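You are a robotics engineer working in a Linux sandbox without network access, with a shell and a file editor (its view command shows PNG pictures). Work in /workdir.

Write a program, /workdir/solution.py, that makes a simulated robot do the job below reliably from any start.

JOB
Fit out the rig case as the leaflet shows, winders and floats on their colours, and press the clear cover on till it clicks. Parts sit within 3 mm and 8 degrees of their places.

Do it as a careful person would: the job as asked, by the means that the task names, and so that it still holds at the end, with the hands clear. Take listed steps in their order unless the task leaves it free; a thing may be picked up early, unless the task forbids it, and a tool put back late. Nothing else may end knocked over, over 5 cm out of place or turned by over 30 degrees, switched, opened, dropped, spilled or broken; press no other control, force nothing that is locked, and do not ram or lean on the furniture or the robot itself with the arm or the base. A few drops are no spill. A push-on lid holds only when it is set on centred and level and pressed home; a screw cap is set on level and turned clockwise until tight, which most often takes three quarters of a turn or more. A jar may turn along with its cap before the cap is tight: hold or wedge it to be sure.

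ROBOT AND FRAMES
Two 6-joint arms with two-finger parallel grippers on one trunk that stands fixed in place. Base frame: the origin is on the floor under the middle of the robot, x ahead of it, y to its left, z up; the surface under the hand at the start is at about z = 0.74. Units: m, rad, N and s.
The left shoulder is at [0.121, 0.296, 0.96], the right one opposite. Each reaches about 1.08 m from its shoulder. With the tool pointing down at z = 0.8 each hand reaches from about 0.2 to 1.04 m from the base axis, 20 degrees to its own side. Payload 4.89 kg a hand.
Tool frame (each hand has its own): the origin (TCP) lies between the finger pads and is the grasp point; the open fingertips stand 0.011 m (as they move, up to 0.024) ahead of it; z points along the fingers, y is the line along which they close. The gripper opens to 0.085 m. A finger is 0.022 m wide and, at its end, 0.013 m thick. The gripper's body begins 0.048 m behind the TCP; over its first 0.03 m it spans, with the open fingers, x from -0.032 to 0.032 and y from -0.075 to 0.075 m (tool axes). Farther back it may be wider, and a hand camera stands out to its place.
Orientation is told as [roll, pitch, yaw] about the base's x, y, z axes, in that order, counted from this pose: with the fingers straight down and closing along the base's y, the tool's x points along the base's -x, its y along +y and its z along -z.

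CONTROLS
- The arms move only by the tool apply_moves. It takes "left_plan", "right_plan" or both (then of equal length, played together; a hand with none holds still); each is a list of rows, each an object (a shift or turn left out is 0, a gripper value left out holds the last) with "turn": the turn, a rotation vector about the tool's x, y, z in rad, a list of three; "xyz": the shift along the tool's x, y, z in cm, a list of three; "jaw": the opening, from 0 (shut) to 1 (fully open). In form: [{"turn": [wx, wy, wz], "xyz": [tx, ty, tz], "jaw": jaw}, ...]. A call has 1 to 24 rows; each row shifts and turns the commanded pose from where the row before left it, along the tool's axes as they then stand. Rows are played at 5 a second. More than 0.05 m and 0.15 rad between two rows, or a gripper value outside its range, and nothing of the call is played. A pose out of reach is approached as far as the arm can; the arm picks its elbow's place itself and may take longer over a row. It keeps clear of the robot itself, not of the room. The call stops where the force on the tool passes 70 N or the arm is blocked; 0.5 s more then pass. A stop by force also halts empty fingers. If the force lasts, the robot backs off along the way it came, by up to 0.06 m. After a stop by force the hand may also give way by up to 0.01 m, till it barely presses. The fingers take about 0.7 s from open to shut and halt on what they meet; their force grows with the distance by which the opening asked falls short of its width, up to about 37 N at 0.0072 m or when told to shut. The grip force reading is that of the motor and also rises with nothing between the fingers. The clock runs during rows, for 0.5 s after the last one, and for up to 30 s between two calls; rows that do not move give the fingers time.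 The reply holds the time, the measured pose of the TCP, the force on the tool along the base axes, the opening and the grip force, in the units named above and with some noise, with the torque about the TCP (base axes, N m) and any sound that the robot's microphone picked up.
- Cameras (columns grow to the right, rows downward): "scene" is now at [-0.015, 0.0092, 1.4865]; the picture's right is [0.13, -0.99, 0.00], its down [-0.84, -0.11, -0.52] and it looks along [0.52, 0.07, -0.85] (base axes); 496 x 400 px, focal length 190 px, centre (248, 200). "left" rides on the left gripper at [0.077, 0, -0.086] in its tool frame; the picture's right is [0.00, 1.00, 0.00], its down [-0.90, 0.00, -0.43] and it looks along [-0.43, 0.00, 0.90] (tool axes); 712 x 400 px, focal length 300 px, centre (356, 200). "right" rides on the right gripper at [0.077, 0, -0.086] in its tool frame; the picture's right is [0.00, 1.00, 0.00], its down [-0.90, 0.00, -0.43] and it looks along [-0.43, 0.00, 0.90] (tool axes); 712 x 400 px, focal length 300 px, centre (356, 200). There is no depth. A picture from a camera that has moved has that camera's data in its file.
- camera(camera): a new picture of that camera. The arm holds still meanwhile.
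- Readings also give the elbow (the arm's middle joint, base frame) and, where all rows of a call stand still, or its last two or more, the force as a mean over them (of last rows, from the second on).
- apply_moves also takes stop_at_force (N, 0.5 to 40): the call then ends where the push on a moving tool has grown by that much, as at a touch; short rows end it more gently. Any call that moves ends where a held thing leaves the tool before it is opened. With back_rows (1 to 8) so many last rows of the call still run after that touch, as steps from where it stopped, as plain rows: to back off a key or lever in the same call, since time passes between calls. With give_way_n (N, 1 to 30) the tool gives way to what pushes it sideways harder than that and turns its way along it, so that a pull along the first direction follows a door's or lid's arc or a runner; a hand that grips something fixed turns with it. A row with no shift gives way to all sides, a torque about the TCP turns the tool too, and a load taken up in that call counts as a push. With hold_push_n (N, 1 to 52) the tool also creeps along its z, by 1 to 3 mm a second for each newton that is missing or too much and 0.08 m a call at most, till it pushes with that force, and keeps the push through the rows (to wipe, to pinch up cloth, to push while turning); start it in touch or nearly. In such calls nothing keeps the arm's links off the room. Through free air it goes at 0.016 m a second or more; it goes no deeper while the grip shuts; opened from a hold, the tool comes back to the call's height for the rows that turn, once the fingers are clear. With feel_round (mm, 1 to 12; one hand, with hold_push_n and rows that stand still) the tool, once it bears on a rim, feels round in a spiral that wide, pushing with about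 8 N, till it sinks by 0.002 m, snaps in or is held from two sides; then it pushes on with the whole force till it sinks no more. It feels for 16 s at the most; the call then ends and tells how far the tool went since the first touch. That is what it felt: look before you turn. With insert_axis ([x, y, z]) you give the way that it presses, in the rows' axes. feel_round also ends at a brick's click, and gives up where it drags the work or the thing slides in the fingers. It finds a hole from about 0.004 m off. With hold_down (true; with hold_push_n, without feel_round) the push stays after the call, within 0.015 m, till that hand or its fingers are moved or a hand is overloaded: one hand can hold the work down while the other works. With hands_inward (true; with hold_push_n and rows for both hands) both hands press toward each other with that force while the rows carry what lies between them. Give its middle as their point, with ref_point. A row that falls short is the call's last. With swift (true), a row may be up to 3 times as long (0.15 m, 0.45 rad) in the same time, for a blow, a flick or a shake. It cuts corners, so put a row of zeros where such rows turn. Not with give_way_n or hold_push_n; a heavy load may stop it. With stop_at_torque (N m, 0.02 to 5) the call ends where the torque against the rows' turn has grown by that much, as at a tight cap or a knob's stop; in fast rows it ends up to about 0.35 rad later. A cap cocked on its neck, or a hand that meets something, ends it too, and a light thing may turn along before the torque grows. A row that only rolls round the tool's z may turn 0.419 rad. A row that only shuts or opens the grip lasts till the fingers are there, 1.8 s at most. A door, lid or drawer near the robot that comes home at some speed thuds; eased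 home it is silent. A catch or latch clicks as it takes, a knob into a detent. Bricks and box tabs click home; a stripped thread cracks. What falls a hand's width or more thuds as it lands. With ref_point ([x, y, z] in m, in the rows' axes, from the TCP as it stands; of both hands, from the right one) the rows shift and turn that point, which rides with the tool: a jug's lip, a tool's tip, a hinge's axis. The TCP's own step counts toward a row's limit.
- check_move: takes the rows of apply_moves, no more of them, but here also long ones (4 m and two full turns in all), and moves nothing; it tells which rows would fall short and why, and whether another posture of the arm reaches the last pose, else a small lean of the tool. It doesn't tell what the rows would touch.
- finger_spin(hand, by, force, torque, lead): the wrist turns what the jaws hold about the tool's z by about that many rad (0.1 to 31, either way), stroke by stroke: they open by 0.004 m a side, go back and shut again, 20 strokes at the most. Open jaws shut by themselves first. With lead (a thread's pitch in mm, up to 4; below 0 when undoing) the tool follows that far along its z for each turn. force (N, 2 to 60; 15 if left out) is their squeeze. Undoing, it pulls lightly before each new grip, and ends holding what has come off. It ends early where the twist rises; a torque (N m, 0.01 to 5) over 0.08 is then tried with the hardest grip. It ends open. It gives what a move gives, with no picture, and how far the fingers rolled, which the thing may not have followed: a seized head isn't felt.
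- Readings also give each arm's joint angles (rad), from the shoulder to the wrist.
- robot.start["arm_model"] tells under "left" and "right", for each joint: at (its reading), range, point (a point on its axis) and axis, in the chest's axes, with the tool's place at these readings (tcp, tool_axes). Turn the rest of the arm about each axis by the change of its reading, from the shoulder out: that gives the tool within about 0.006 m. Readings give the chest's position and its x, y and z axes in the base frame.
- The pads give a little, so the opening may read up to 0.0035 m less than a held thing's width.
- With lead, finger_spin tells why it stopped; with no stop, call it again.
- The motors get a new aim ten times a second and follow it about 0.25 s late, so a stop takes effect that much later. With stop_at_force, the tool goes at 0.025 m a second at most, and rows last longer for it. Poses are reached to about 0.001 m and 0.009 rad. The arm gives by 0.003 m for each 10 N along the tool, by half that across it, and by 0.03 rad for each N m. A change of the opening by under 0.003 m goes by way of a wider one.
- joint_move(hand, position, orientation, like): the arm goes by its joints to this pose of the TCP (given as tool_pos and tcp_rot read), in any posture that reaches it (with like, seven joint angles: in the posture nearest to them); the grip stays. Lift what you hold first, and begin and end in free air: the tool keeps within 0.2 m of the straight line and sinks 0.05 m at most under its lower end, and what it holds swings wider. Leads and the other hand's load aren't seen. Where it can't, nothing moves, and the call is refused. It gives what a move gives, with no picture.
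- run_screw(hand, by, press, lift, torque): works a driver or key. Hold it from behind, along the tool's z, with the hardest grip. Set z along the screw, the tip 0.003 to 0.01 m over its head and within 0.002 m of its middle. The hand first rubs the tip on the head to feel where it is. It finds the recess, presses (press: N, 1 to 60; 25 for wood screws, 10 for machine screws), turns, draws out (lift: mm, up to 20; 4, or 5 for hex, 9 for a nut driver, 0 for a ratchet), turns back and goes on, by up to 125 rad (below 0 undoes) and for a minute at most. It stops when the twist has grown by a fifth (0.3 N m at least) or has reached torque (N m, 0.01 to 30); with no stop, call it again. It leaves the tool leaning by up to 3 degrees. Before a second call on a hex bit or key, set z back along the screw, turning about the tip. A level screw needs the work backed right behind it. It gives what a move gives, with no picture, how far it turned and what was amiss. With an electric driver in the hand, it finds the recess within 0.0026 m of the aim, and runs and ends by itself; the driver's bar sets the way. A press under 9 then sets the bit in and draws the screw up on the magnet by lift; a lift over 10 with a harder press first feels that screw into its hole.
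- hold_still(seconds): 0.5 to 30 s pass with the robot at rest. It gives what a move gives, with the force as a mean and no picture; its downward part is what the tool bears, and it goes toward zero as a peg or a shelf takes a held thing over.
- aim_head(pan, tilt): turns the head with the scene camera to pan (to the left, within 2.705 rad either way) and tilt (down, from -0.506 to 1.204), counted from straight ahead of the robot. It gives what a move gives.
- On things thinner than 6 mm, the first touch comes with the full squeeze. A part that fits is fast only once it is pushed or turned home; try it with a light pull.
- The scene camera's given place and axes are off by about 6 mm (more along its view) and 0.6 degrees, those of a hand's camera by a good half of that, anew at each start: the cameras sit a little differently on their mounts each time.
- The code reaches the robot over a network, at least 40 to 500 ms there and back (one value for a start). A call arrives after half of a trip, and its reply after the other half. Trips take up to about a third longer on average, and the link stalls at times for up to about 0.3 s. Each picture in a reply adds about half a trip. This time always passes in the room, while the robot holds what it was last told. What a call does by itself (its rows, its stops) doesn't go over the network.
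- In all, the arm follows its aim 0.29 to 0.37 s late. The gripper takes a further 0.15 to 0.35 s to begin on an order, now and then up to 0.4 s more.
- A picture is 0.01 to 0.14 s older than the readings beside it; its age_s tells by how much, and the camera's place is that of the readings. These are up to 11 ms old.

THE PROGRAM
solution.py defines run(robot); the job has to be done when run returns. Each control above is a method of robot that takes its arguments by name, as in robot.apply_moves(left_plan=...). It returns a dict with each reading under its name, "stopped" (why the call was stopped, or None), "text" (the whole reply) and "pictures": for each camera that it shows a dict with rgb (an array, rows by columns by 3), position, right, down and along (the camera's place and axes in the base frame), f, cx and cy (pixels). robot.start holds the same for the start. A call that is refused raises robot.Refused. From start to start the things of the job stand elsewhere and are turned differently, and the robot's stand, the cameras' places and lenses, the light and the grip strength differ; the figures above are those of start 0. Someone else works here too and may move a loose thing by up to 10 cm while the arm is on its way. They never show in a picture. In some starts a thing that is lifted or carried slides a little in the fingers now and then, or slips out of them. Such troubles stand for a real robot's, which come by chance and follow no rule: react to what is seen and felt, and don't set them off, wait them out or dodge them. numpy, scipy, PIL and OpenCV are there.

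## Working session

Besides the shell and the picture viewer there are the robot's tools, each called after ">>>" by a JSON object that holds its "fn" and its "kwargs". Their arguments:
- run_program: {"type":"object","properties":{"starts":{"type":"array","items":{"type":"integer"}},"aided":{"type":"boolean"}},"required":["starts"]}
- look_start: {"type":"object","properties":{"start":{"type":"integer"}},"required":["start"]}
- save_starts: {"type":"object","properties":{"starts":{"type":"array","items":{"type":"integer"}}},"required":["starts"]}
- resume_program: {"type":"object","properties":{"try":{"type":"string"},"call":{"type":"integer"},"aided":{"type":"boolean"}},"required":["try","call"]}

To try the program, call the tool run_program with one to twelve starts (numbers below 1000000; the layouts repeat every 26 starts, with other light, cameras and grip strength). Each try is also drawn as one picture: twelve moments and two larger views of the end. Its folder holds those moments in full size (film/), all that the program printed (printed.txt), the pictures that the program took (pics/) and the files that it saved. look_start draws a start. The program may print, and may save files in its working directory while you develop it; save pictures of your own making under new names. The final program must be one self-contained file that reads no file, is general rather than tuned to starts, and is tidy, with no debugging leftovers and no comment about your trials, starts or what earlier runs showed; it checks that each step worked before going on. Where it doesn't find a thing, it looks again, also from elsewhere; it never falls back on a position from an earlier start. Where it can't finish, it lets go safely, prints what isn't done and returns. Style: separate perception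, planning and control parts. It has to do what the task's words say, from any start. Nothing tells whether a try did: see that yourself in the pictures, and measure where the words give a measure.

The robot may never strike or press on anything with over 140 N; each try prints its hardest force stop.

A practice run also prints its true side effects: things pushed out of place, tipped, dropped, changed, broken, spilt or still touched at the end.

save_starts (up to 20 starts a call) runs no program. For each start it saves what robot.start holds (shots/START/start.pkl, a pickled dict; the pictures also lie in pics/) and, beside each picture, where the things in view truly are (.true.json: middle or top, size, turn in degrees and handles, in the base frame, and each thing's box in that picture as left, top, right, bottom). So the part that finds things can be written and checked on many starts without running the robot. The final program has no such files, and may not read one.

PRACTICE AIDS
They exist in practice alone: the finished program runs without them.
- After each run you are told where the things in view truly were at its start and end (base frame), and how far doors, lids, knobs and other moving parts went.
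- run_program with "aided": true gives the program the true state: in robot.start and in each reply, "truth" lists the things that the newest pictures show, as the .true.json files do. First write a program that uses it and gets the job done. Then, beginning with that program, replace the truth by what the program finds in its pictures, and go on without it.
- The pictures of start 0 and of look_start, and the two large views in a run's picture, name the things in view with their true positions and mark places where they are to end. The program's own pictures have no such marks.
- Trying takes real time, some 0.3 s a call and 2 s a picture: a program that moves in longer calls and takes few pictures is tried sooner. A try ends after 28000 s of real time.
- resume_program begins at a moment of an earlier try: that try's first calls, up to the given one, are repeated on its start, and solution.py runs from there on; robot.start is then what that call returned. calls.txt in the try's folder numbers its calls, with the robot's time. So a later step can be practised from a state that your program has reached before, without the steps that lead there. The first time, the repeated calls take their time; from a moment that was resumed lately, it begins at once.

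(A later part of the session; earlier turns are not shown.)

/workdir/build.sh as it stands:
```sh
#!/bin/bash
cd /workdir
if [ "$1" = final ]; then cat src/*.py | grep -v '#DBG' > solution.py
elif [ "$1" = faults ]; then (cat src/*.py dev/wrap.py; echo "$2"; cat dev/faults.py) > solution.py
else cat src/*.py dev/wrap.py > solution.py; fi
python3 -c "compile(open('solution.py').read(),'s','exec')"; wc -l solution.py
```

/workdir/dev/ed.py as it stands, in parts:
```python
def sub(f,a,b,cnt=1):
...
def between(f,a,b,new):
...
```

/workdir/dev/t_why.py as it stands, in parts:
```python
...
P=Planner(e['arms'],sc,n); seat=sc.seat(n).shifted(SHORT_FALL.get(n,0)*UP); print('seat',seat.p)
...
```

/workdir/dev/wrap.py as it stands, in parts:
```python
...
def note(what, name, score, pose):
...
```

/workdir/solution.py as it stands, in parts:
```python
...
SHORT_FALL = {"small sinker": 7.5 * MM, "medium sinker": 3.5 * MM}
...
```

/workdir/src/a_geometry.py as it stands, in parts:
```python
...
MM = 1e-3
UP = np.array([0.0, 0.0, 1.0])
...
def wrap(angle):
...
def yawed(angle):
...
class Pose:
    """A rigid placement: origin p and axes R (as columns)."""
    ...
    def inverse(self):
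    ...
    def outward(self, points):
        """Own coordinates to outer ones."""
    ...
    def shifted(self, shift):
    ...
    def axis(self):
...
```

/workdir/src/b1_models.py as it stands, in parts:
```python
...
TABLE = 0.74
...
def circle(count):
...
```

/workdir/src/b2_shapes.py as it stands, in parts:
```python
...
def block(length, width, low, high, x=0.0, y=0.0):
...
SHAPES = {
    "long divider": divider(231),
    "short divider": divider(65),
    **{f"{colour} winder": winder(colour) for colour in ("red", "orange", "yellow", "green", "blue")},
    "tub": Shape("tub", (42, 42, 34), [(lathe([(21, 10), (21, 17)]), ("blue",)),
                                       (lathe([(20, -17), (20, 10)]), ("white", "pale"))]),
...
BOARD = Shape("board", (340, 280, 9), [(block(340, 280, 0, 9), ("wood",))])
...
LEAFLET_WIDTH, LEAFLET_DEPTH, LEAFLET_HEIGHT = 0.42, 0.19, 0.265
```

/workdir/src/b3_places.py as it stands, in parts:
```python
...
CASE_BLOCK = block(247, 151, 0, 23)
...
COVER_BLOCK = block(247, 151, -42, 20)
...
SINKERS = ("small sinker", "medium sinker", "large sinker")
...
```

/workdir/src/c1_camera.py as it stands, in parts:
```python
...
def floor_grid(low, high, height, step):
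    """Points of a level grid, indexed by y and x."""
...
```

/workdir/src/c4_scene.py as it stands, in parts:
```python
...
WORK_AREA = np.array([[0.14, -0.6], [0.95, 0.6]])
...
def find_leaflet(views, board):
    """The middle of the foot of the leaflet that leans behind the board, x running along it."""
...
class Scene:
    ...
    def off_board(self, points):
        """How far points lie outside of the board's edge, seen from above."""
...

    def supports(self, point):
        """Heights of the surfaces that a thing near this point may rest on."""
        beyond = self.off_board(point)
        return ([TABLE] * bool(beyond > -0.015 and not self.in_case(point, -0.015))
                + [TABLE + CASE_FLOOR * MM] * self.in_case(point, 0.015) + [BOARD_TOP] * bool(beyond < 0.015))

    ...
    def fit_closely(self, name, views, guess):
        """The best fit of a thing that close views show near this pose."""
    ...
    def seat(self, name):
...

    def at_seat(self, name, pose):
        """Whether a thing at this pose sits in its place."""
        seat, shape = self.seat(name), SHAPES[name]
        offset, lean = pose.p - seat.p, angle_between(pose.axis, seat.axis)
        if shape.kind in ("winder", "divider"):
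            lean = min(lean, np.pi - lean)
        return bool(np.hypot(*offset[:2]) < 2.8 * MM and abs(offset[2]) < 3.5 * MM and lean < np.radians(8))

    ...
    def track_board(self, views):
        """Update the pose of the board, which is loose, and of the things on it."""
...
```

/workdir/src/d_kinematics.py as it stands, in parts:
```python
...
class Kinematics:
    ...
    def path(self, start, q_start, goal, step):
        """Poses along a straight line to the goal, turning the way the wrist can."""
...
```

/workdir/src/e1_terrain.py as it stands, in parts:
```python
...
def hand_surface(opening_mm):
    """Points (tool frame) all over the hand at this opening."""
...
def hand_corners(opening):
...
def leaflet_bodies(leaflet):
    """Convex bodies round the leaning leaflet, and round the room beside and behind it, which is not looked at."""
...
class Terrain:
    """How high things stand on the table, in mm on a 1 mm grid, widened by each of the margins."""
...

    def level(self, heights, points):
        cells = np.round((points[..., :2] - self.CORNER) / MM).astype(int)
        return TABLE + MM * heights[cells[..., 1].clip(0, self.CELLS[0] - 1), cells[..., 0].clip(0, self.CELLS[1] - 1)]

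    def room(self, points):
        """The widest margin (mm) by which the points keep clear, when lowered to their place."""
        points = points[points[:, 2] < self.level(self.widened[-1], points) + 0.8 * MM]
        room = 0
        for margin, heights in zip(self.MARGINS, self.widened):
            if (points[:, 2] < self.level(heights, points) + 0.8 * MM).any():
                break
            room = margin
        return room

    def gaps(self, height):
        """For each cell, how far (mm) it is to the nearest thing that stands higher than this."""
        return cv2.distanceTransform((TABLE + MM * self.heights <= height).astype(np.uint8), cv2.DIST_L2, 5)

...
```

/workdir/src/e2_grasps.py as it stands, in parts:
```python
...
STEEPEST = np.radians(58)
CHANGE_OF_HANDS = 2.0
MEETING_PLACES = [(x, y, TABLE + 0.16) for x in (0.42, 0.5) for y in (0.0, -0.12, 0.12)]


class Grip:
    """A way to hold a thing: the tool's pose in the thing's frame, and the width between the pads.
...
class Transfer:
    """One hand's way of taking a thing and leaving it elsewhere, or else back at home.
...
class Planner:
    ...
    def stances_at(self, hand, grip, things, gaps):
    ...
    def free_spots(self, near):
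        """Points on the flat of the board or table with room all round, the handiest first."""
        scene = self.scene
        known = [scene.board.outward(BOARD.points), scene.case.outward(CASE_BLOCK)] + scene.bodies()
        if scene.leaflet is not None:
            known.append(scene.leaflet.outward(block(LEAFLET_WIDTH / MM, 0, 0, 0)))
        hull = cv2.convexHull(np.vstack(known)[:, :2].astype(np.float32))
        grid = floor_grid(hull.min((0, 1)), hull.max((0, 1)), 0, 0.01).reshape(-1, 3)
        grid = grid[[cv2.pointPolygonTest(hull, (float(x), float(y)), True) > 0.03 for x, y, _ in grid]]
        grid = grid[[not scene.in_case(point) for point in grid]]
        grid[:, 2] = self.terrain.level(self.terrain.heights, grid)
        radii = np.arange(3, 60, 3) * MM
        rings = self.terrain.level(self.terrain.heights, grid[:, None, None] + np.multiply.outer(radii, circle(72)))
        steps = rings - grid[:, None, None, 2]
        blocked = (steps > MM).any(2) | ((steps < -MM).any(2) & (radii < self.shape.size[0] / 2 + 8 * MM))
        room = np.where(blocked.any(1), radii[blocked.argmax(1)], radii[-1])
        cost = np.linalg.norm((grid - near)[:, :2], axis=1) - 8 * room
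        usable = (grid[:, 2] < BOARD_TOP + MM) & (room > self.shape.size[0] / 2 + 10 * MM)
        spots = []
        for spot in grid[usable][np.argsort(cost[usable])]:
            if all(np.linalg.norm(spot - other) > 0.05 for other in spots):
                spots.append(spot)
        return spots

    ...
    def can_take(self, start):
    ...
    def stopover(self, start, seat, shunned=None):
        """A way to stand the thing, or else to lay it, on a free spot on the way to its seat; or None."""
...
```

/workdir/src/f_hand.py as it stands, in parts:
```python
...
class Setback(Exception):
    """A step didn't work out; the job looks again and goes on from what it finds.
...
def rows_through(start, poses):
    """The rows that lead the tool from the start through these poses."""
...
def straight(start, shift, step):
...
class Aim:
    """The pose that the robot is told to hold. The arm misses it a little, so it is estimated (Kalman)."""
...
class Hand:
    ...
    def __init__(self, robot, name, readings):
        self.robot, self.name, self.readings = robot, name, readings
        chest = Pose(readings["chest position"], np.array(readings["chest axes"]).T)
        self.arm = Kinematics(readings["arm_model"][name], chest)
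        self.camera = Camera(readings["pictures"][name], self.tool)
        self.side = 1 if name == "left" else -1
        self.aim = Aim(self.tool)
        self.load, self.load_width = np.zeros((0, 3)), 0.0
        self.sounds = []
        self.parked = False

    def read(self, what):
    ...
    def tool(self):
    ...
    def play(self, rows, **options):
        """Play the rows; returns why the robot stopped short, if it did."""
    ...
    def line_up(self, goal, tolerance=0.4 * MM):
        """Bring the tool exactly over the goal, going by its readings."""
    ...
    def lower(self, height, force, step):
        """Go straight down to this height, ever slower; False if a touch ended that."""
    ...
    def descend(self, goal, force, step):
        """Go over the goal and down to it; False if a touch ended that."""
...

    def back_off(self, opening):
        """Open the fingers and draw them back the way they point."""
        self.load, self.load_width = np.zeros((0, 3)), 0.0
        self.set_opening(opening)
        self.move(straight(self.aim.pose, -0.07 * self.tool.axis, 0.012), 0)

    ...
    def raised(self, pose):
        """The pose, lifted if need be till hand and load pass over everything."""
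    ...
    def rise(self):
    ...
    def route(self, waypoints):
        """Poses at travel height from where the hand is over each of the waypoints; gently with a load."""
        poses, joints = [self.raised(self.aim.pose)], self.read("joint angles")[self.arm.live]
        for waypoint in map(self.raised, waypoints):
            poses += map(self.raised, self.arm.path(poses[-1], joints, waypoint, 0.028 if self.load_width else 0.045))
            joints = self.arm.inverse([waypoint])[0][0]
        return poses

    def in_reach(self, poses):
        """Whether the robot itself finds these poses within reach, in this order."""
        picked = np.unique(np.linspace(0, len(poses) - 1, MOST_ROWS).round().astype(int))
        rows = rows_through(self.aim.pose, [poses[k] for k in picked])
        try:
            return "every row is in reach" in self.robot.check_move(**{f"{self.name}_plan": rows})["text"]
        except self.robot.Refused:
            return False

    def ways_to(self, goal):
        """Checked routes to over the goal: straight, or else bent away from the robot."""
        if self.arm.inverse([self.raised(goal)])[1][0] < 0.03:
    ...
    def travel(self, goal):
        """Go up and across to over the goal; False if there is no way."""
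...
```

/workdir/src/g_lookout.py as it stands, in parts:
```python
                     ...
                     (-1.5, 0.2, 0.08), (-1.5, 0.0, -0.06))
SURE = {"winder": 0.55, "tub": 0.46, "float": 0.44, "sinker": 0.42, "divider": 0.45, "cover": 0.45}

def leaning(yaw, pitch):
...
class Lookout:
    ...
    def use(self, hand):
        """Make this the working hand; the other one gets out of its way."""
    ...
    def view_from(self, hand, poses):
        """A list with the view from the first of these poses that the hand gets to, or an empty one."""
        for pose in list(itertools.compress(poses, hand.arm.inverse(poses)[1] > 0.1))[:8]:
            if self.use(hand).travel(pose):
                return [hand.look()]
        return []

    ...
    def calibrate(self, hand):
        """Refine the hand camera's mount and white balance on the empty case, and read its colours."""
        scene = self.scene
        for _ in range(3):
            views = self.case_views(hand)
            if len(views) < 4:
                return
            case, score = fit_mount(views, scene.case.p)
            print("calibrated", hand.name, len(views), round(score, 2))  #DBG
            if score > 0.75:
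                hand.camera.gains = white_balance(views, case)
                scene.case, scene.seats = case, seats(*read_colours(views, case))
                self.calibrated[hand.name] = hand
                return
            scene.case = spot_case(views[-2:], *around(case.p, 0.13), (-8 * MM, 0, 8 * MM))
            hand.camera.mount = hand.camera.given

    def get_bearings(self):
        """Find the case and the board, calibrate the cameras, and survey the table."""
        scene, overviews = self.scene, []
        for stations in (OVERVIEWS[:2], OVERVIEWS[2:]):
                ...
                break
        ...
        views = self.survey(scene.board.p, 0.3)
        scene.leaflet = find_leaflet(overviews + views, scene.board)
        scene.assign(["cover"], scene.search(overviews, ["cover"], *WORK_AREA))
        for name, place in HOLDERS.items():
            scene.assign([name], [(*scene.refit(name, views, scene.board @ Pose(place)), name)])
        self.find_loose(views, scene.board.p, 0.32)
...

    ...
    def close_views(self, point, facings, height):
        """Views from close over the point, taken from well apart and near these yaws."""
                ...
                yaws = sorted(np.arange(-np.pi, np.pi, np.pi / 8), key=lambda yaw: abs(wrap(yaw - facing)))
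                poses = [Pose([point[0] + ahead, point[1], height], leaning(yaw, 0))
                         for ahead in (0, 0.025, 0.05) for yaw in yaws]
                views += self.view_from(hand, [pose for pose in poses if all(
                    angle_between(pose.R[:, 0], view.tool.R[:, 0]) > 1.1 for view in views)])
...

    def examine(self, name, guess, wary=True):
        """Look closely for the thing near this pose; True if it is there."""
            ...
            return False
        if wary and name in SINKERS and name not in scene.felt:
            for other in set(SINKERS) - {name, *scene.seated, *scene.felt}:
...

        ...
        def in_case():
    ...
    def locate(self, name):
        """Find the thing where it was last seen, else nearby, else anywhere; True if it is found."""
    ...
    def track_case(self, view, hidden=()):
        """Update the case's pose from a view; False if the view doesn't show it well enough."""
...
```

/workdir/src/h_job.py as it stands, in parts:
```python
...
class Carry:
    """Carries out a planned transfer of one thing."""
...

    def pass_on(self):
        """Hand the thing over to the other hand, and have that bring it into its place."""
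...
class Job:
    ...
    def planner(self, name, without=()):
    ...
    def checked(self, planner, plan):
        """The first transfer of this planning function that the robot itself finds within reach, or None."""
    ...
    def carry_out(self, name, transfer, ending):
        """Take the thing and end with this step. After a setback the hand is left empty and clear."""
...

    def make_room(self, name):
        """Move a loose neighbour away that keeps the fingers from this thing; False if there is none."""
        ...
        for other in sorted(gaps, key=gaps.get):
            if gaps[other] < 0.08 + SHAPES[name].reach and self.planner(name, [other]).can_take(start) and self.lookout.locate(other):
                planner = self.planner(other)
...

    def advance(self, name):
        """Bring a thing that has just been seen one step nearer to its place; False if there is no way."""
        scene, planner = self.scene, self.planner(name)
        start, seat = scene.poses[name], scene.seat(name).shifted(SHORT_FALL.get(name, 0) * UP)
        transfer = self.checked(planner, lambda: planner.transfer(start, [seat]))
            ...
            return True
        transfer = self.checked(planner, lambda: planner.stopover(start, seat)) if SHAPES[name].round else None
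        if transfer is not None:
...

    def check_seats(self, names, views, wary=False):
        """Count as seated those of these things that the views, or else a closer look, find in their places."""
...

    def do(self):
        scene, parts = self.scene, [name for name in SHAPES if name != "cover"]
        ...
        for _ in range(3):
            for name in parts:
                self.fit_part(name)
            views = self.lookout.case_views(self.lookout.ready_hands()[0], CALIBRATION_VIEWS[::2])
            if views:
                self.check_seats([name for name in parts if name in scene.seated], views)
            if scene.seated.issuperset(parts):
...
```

```bash
cd /workdir && python3 - <<'EOF'
exec(open('dev/ed.py').read())
sub('f_hand.py','''        self.sounds = []
''','''        self.skyline = Terrain([])
        self.sounds = []
''')
sub('f_hand.py','''        poses, joints = [self.raised(self.aim.pose)], self.read("joint angles")[self.arm.live]
        for waypoint in map(self.raised, waypoints):
            poses += map(self.raised, self.arm.path(poses[-1], joints, waypoint, 0.028 if self.load_width else 0.045))
            joints = self.arm.inverse([waypoint])[0][0]
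        return poses
''','''        poses, joints = [self.raised(self.aim.pose)], self.read("joint angles")[self.arm.live]
        step = 0.028 if self.load_width else 0.045
        for waypoint in map(self.raised, waypoints):
            poses += map(self.raised, self.arm.path(poses[-1], joints, waypoint, step))
            joints = self.arm.inverse([waypoint])[0][0]
        return self.vaulted(poses, step)

    def vaulted(self, poses, step):
        """The route, led over the tall things if it comes near them: straight up, across and straight down."""
        girth = np.vstack([hand_corners(self.opening), self.load, [0, 0, -0.3]])
        lifts = [self.skyline.lift_over(pose.outward(girth)) for pose in poses]
        height = max((pose.p[2] + lift for pose, lift in zip(poses, lifts) if lift > 0), default=0)
        high = [pose.shifted(max(0, height - pose.p[2]) * UP) for pose in poses]
        up, down = (straight(a, b.p - a.p, step) + [b] if abs(a.p[2] - b.p[2]) > 0 else []
                    for a, b in ((poses[0], high[0]), (high[-1], poses[-1])))
        return poses[:1] + up + high[1:] + high[-1:] * bool(down) + down
''')
sub('e1_terrain.py','''    def gaps(self, height):''','''    def lift_over(self, points):
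        """How much higher the points have to be to pass well over everything."""
        return (self.level(self.coarse, points) + 0.02 - points[:, 2]).max()

    def gaps(self, height):''')
sub('g_lookout.py','''        for pose in list(itertools.compress(poses, hand.arm.inverse(poses)[1] > 0.1))[:8]:
            if self.use(hand).travel(pose):
''','''        body = hand_surface(round(hand.opening / MM))
        reachable = itertools.compress(poses, hand.arm.inverse(poses)[1] > 0.1)
        for pose in itertools.islice((pose for pose in reachable if hand.skyline.room(pose.outward(body)) >= 8), 8):
            if self.use(hand).travel(pose):
''')
sub('g_lookout.py','''        scene.leaflet = find_leaflet(overviews + views, scene.board)
''','''        scene.leaflet = find_leaflet(overviews + views, scene.board)
        note("leaflet", "case leaflet", 0, scene.leaflet and scene.leaflet @ Pose([0, 0.095, 0.133]))  #DBG
        self.hands["left"].skyline = self.hands["right"].skyline = Terrain(leaflet_bodies(scene.leaflet))
''')
sub('g_lookout.py','''                poses = [Pose([point[0] + ahead, point[1], height], leaning(yaw, 0))
                         for ahead in (0, 0.025, 0.05) for yaw in yaws]
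''','''                poses = [Pose([*(point[:2] + offset), height], leaning(yaw, 0)) for offset in CLOSE_OFFSETS for yaw in yaws]
''')
sub('g_lookout.py','''SURE = {''','''CLOSE_OFFSETS = np.array([(0, 0), (25, 0), (50, 0), (0, 45), (0, -45), (-40, 0), (0, 80), (0, -80)]) * MM
SURE = {''')
sub('g_lookout.py','''        if wary and name in SINKERS and''','''        if wary and np.linalg.norm(pose.p - guess.p) > 0.02 and self.examine(name, pose, wary=False):
            pose = scene.poses[name]
        if wary and name in SINKERS and''') if False else None
EOF
grep -n "def examine" -A28 src/g_lookout.py | head -5
```

```text
151:    def examine(self, name, guess, wary=True):
152-        """Look closely for the thing near this pose; True if it is there."""
153-        scene, shape = self.scene, SHAPES[name]
154-        facing, apart = (0.0, 0.7) if shape.round else (wrap(2 * guess.yaw) / 2, 1.0)
155-        height = max(TABLE + 0.125, guess.outward(shape.points)[:, 2].max() + 0.075)
```

```bash
cd /workdir && python3 - <<'EOF'
exec(open('dev/ed.py').read())
between('f_hand.py','''        high = [pose.shifted(max(0, height''','''    def in_reach''','''        if not height:
            return poses
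        high = [pose.shifted(max(0, height - pose.p[2]) * UP) for pose in poses]
        return (poses[:1] + straight(poses[0], high[0].p - poses[0].p, step)
                + high + high[-1:] + straight(high[-1], poses[-1].p - high[-1].p, step))

''')
between('g_lookout.py','''    def examine(self''','''        if wary and name in SINKERS''','''    def close_fit(self, name, guess):
        """Score and pose of the thing's best fit near the guess, and the close views that it comes from."""
        scene, shape = self.scene, SHAPES[name]
        facing, apart = (0.0, 0.7) if shape.round else (wrap(2 * guess.yaw) / 2, 1.0)
        height = max(TABLE + 0.125, guess.outward(shape.points)[:, 2].max() + 0.075)
        views = self.close_views(guess.p, (facing - apart, facing + apart), height)
        if views and scene.off_board(guess.p) < 0.02:
            scene.track_board(views)
        if views and scene.in_case(guess.p, 0.05):
            self.track_case(views[-1])
        score, pose = scene.fit_closely(name, views, guess)
        note("examine", name, score, pose)  #DBG
        return score, pose, views

    def examine(self, name, guess, wary=True):
        """Look closely for the thing near this pose; True if it is there."""
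        scene, sure = self.scene, SURE[SHAPES[name].kind]
        score, pose, views = self.close_fit(name, guess)
        if score > 0.8 * sure and np.linalg.norm((pose.p - guess.p)[:2]) > 0.02:
            score, pose, views = self.close_fit(name, pose)
        if score < sure:
            return False
''')
# brink
sub('c4_scene.py','''    def supports(self, point):''','''    def on_brink(self, name):
        """Whether this is a winder that stands on the board's very edge, where the least jog topples it."""
        pose = self.poses.get(name)
        return bool(pose and SHAPES[name].kind == "winder" and abs(pose.axis[2]) < 0.2
                    and pose.p[2] > TABLE + 0.03 and abs(self.off_board(pose.p)) < 6.5 * MM)

    def inland(self, points):
        """How far points lie within the span of board, case, cover and leaflet, which is surely over the table."""
        known = [self.board.outward(BOARD.points), self.case.outward(CASE_BLOCK)]
        known += [self.poses["cover"].outward(COVER_BLOCK)] if "cover" in self.poses else []
        known += [self.leaflet.outward(block(LEAFLET_WIDTH / MM, 0, 0, 0))] if self.leaflet else []
        hull = cv2.convexHull(np.vstack(known)[:, :2].astype(np.float32))
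        return np.array([cv2.pointPolygonTest(hull, (float(x), float(y)), True) for x, y, _ in points])

    def supports(self, point):''')
between('e2_grasps.py','''        scene = self.scene
        known = [scene.board''','''        grid = grid[[not scene.in_case''','''        scene = self.scene
        grid = floor_grid(*WORK_AREA, 0, 0.01).reshape(-1, 3)
        grid = grid[scene.inland(grid) > 0.03]
''')
s=open('src/e2_grasps.py').read()
s+='''
    def drag(self, start):
        """A way to roll or slide a lying thing off what hems it in, under the shut fingertips; or None."""
        terrain, points = self.terrain, start.outward(self.shape.points)
        low, high = points[:, 2].min(), points[:, 2].max()
        if high - low > self.shape.size.min() + 9 * MM:
            return None
        gaps, ways = terrain.gaps(low + 4 * MM), []
        for way in circle(16):
            room = [min(terrain.cells(gaps, points + share * STROKE * way).min(), 25) for share in (0, 0.5, 1, 1.5)]
            ahead = start.p + STROKE * way[None]
            if (min(room[1:3]) > room[0] - 1 and np.mean(room[1:]) > room[0] + 2 and self.scene.inland(ahead)[0] > -0.032
                    and terrain.level(terrain.heights, ahead)[0] > low - 4 * MM):
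                ways.append((-np.mean(room[1:]), way))
        top, grip = points[points[:, 2] > high - 0.7 * MM].mean(0), Grip(np.zeros(3), -UP, [0, 1, 0], 0.0)
        for (_, way), behind, hand in itertools.product(sorted(ways, key=lambda pair: pair[0]), (4 * MM, 0, -4 * MM), self.arms):
            things = [Pose(top - behind * way, axes) for axes in yawed(np.arange(12) * np.pi / 6)]
            for take in self.stances_at(hand, grip, things, (0.4,)):
                for leave in self.stances_at(hand, grip, [take.thing.shifted(STROKE * way)], (0.4,)):
                    return Transfer(hand, grip, take, leave)
        return None
'''
s=s.replace('CHANGE_OF_HANDS = 2.0\n','CHANGE_OF_HANDS = 2.0\nSTROKE = 0.02\n',1)
open('src/e2_grasps.py','w').write(s)
between('e1_terrain.py','    def level(self','    def room(','''    def cells(self, grid, points):
        columns, rows = np.moveaxis(np.round((points[..., :2] - self.CORNER) / MM).astype(int), -1, 0)
        return grid[rows.clip(0, self.CELLS[0] - 1), columns.clip(0, self.CELLS[1] - 1)]

    def level(self, heights, points):
        return TABLE + MM * self.cells(heights, points)

''')
sub('f_hand.py','''    def back_off(self''','''    def wipe(self, shift, force):
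        """Move sideways while pressing down lightly."""
        self.play(rows_through(self.aim.pose, straight(self.aim.pose, shift, 2 * MM)) + [{}], hold_push_n=force)
        self.aim = Aim(self.tool)

    def back_off(self''')
sub('h_job.py','''    def make_room(self, name):''','''    def set_aside(self, planner, shunned=None):
        """Move the planner's thing to a free spot, away from the shunned point; False if there is no way."""
        scene, name = self.scene, planner.name
        transfer = self.checked(planner, lambda: planner.stopover(scene.poses[name], scene.seat(name), shunned))
        if transfer is not None:
            self.carry_out(name, transfer, Carry.set_down)
        return transfer is not None

    def drag_clear(self, planner):
        """Draw the planner's thing off what hems it in; False if there is no way."""
        name = planner.name
        transfer = self.checked(planner, lambda: planner.drag(self.scene.poses[name]))
        if transfer is not None:
            Carry(self.lookout, name, transfer).drag()
        return transfer is not None

    def make_room(self, name):''')
between('h_job.py','''            if gaps[other] < 0.08''','''    def advance''','''            if (gaps[other] < 0.08 + SHAPES[name].reach and self.planner(name, [other]).can_take(start)
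                    and self.lookout.locate(other) and self.set_aside(self.planner(other), start.p)):
                return True
        return False

''')
between('h_job.py','''        transfer = self.checked(planner, lambda: planner.stopover(start, seat)) if''','''    def check_seats''','''        return SHAPES[name].round and self.set_aside(planner) or self.make_room(name) or self.drag_clear(planner)

''')
sub('h_job.py','''    def pass_on(self):''','''    def drag(self):
        """Press the shut fingertips on the thing and draw it along."""
        hand, start, end = self.hand, self.transfer.take.tool, self.transfer.leave.tool
        if not hand.travel(start):
            raise Setback("there is no way to it")
        if hand.descend(start.shifted(0.012 * UP), 4, 4 * MM):
            hand.line_up(start, 0.8 * MM)
            if not hand.lower(start.p[2] - 4 * MM, 2, MM):
                print("   drag", (hand.tool.p - start.p) * 1000, (end.p - start.p) * 1000)  #DBG
                hand.wipe(end.p - start.p, 3)
                print("   dragged", (hand.tool.p - start.p) * 1000, hand.read("force"))  #DBG
                self.scene.poses[self.name] = self.scene.poses[self.name].shifted(0.7 * (end.p - start.p))
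        hand.rise()

    def pass_on(self):''')
sub('h_job.py','''    def do(self):''','''    def secure(self, name):
        """Stand a thing that is about to topple off the board on a safe spot, before the board gets jogged."""
        try:
            if self.scene.on_brink(name) and self.lookout.locate(name) and self.scene.on_brink(name):
                self.set_aside(self.planner(name))
        except Setback as setback:
            print(f"{name}: {setback}")

    def do(self):''')
sub('h_job.py','''        for _ in range(3):
            for name in parts:
''','''        for name in parts:
            self.secure(name)
        for _ in range(3):
            for name in parts:
''')
EOF
cat >> dev/t_why.py <<'EOF'
t=P.drag(p); print('drag',t and (t.hand,t.take.tool.p*1000,(t.leave.tool.p-t.take.tool.p)*1000,np.degrees(t.take.tool.yaw),t.cost))
EOF
time python3 dev/t_why.py 023_start180:464 | tail -4; python3 dev/t_ex.py 2>&1 | tail -3; head -20 dev/t_ex.py
```

```text
None
37 [array([ 0.61, -0.11,  0.74]), array([ 0.43, -0.13,  0.74]), array([ 0.55, -0.12,  0.74]), array([ 0.5 , -0.11,  0.74]), array([0.62, 0.05, 0.74])]
None
drag ('left', array([679.41,  74.57, 785.89]), array([-20.,   0.,   0.]), np.float64(180.0), np.float64(31.931225034859555))
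exec(open('/workdir/dev/ex.py').read())
import re
for run in sys.argv[2:]:
    for e in examines(run):
        if not re.search(sys.argv[1],e['name']) or not e['truth']: continue
        t0=time.time(); s,p=e['sc'].fit_closely(e['name'],e['views'](),e['guess']); t=e['truth']
        f=lambda s,p: f"{s:.2f} {((p.p-t['centre'])*1000).round(1)} tilt {np.degrees(np.arccos(p.axis[2].clip(-1,1))):.0f}" if p else 'none'
        print(run[-2:],e['i'],e['name'][:6],f(s,p),'| was',f(e['got'][0],e['pose']),'| tt',t['tilt'],round(time.time()-t0))
real	0m5.665s
user	0m5.539s
sys	0m0.250s
```

```bash
cd /workdir && python3 - <<'EOF'
exec(open('dev/ed.py').read())
sub('c4_scene.py','''    def at_seat(self''','''    def drop_point(self, name):
        """Where the fingers leave a thing: in its seat, or as little over it as they can."""
        return self.seat(name).shifted(SHORT_FALL.get(name, 0) * UP)

    def at_seat(self''')
sub('h_job.py','scene.seat(name).shifted(SHORT_FALL.get(name, 0) * UP)','scene.drop_point(name)')
sub('h_job.py','scene.poses[name], scene.seat(name), shunned','scene.poses[name], scene.drop_point(name), shunned')
EOF
python3 dev/t_ex.py tub 023_start178; python3 dev/t_ex.py "winder|sinker" 023_start178 | head -12; ./build.sh; cp solution.py dev/sol_024.py; python3 dev/t_plan.py 1 14 22
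```

```text
78 305 tub 0.74 [ 1.2 -0.2 -1.7] tilt 2 | was 0.52 [ 0.3  0.1 -0. ] tilt 0 | tt 0 0
78 320 tub 0.76 [ 0.9 -0.1 -1.6] tilt 1 | was 0.52 [-0.3  0.  -0.5] tilt 5 | tt 0 0
78 344 tub 0.73 [ 0.  0. -0.] tilt 0 | was 0.49 [0.1 0.1 0. ] tilt 0 | tt 0 0
78 554 tub 0.74 [ 1.1 -0.2 -1.4] tilt 2 | was 0.51 [-0.4  0.   0.3] tilt 3 | tt 0 0
78 623 tub 0.78 [-0.1  0.1 -0. ] tilt 0 | was 0.54 [-0.1  0.1 -0. ] tilt 0 | tt 0 0
78 142 red wi 0.93 [0.2 0.1 0.3] tilt 90 | was 0.93 [0.2 0.1 0.3] tilt 90 | tt 0 0
78 168 orange 0.91 [-0.1 -0.1  0.5] tilt 90 | was 0.91 [-0.1 -0.1  0.5] tilt 90 | tt 0 0
78 193 yellow 0.93 [-0.2  0.1  0.7] tilt 90 | was 0.93 [-0.2  0.1  0.7] tilt 90 | tt 0 0
78 222 green  0.89 [ 0.3 -0.2 -0.5] tilt 89 | was 0.89 [ 0.3 -0.2 -0.5] tilt 89 | tt 0 0
78 248 blue w 0.94 [ 0.1 -0.2  0. ] tilt 0 | was 0.94 [ 0.1 -0.2  0. ] tilt 0 | tt 90 0
78 276 blue w 0.97 [ 0.1 -0.2  0.1] tilt 90 | was 0.97 [ 0.1 -0.2  0.1] tilt 90 | tt 180 0
78 385 small  0.66 [-0.2  0.1 -0. ] tilt 0 | was 0.66 [-0.2  0.1 -0. ] tilt 0 | tt 0 0
78 414 medium 0.73 [0.1 0.1 0. ] tilt 0 | was 0.73 [0.1 0.1 0. ] tilt 0 | tt 0 0
78 446 large  0.69 [0.2 0.1 0. ] tilt 0 | was 0.69 [ 0.2  0.1 -0. ] tilt 0 | tt 0 0
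2477 solution.py
1  lon:l4 sho:r3 red*:r12(g2.0) ora:l8 yel:l9 gre*:l9(g3.5) blu:l8 tub:l6 sma:- med:l3 lar:l4 ora:l4 whi:l4 cov:l3 19s
14  lon:l3 sho:l4(g0.7) red:l6 ora:l8 yel:l8 gre:l8 blu:l7 tub:l7 sma:l3 med**:l12(g3.0) lar:l5 ora:l5 whi:l7 cov:l6(g0.3) 27s
22  lon:l3 sho:l5 red:l4 ora:l8 yel:l8 gre:l8 blu*:l12(g3.0) tub:l9 sma:- med:l4 lar:l5 ora:l5 whi:l5 cov:l4 10s
```

```bash
cd /workdir && ls && wc -l src/*.py solution.py && cmp solution.py dev/sol_024.py && ls runs | tail -5
```

```text
build.sh
dev
pics
runs
shots
solution.py
src
start0
tab.py
v
    94 src/a_geometry.py
    72 src/b1_models.py
    81 src/b2_shapes.py
    49 src/b3_places.py
   186 src/c1_camera.py
   119 src/c2_case.py
   172 src/c3_things.py
   321 src/c4_scene.py
    93 src/d_kinematics.py
    90 src/e1_terrain.py
   304 src/e2_grasps.py
   251 src/f_hand.py
   228 src/g_lookout.py
   377 src/h_job.py
  2477 solution.py
  4914 total
023_start177
023_start178
023_start179
023_start180
023_start181
```

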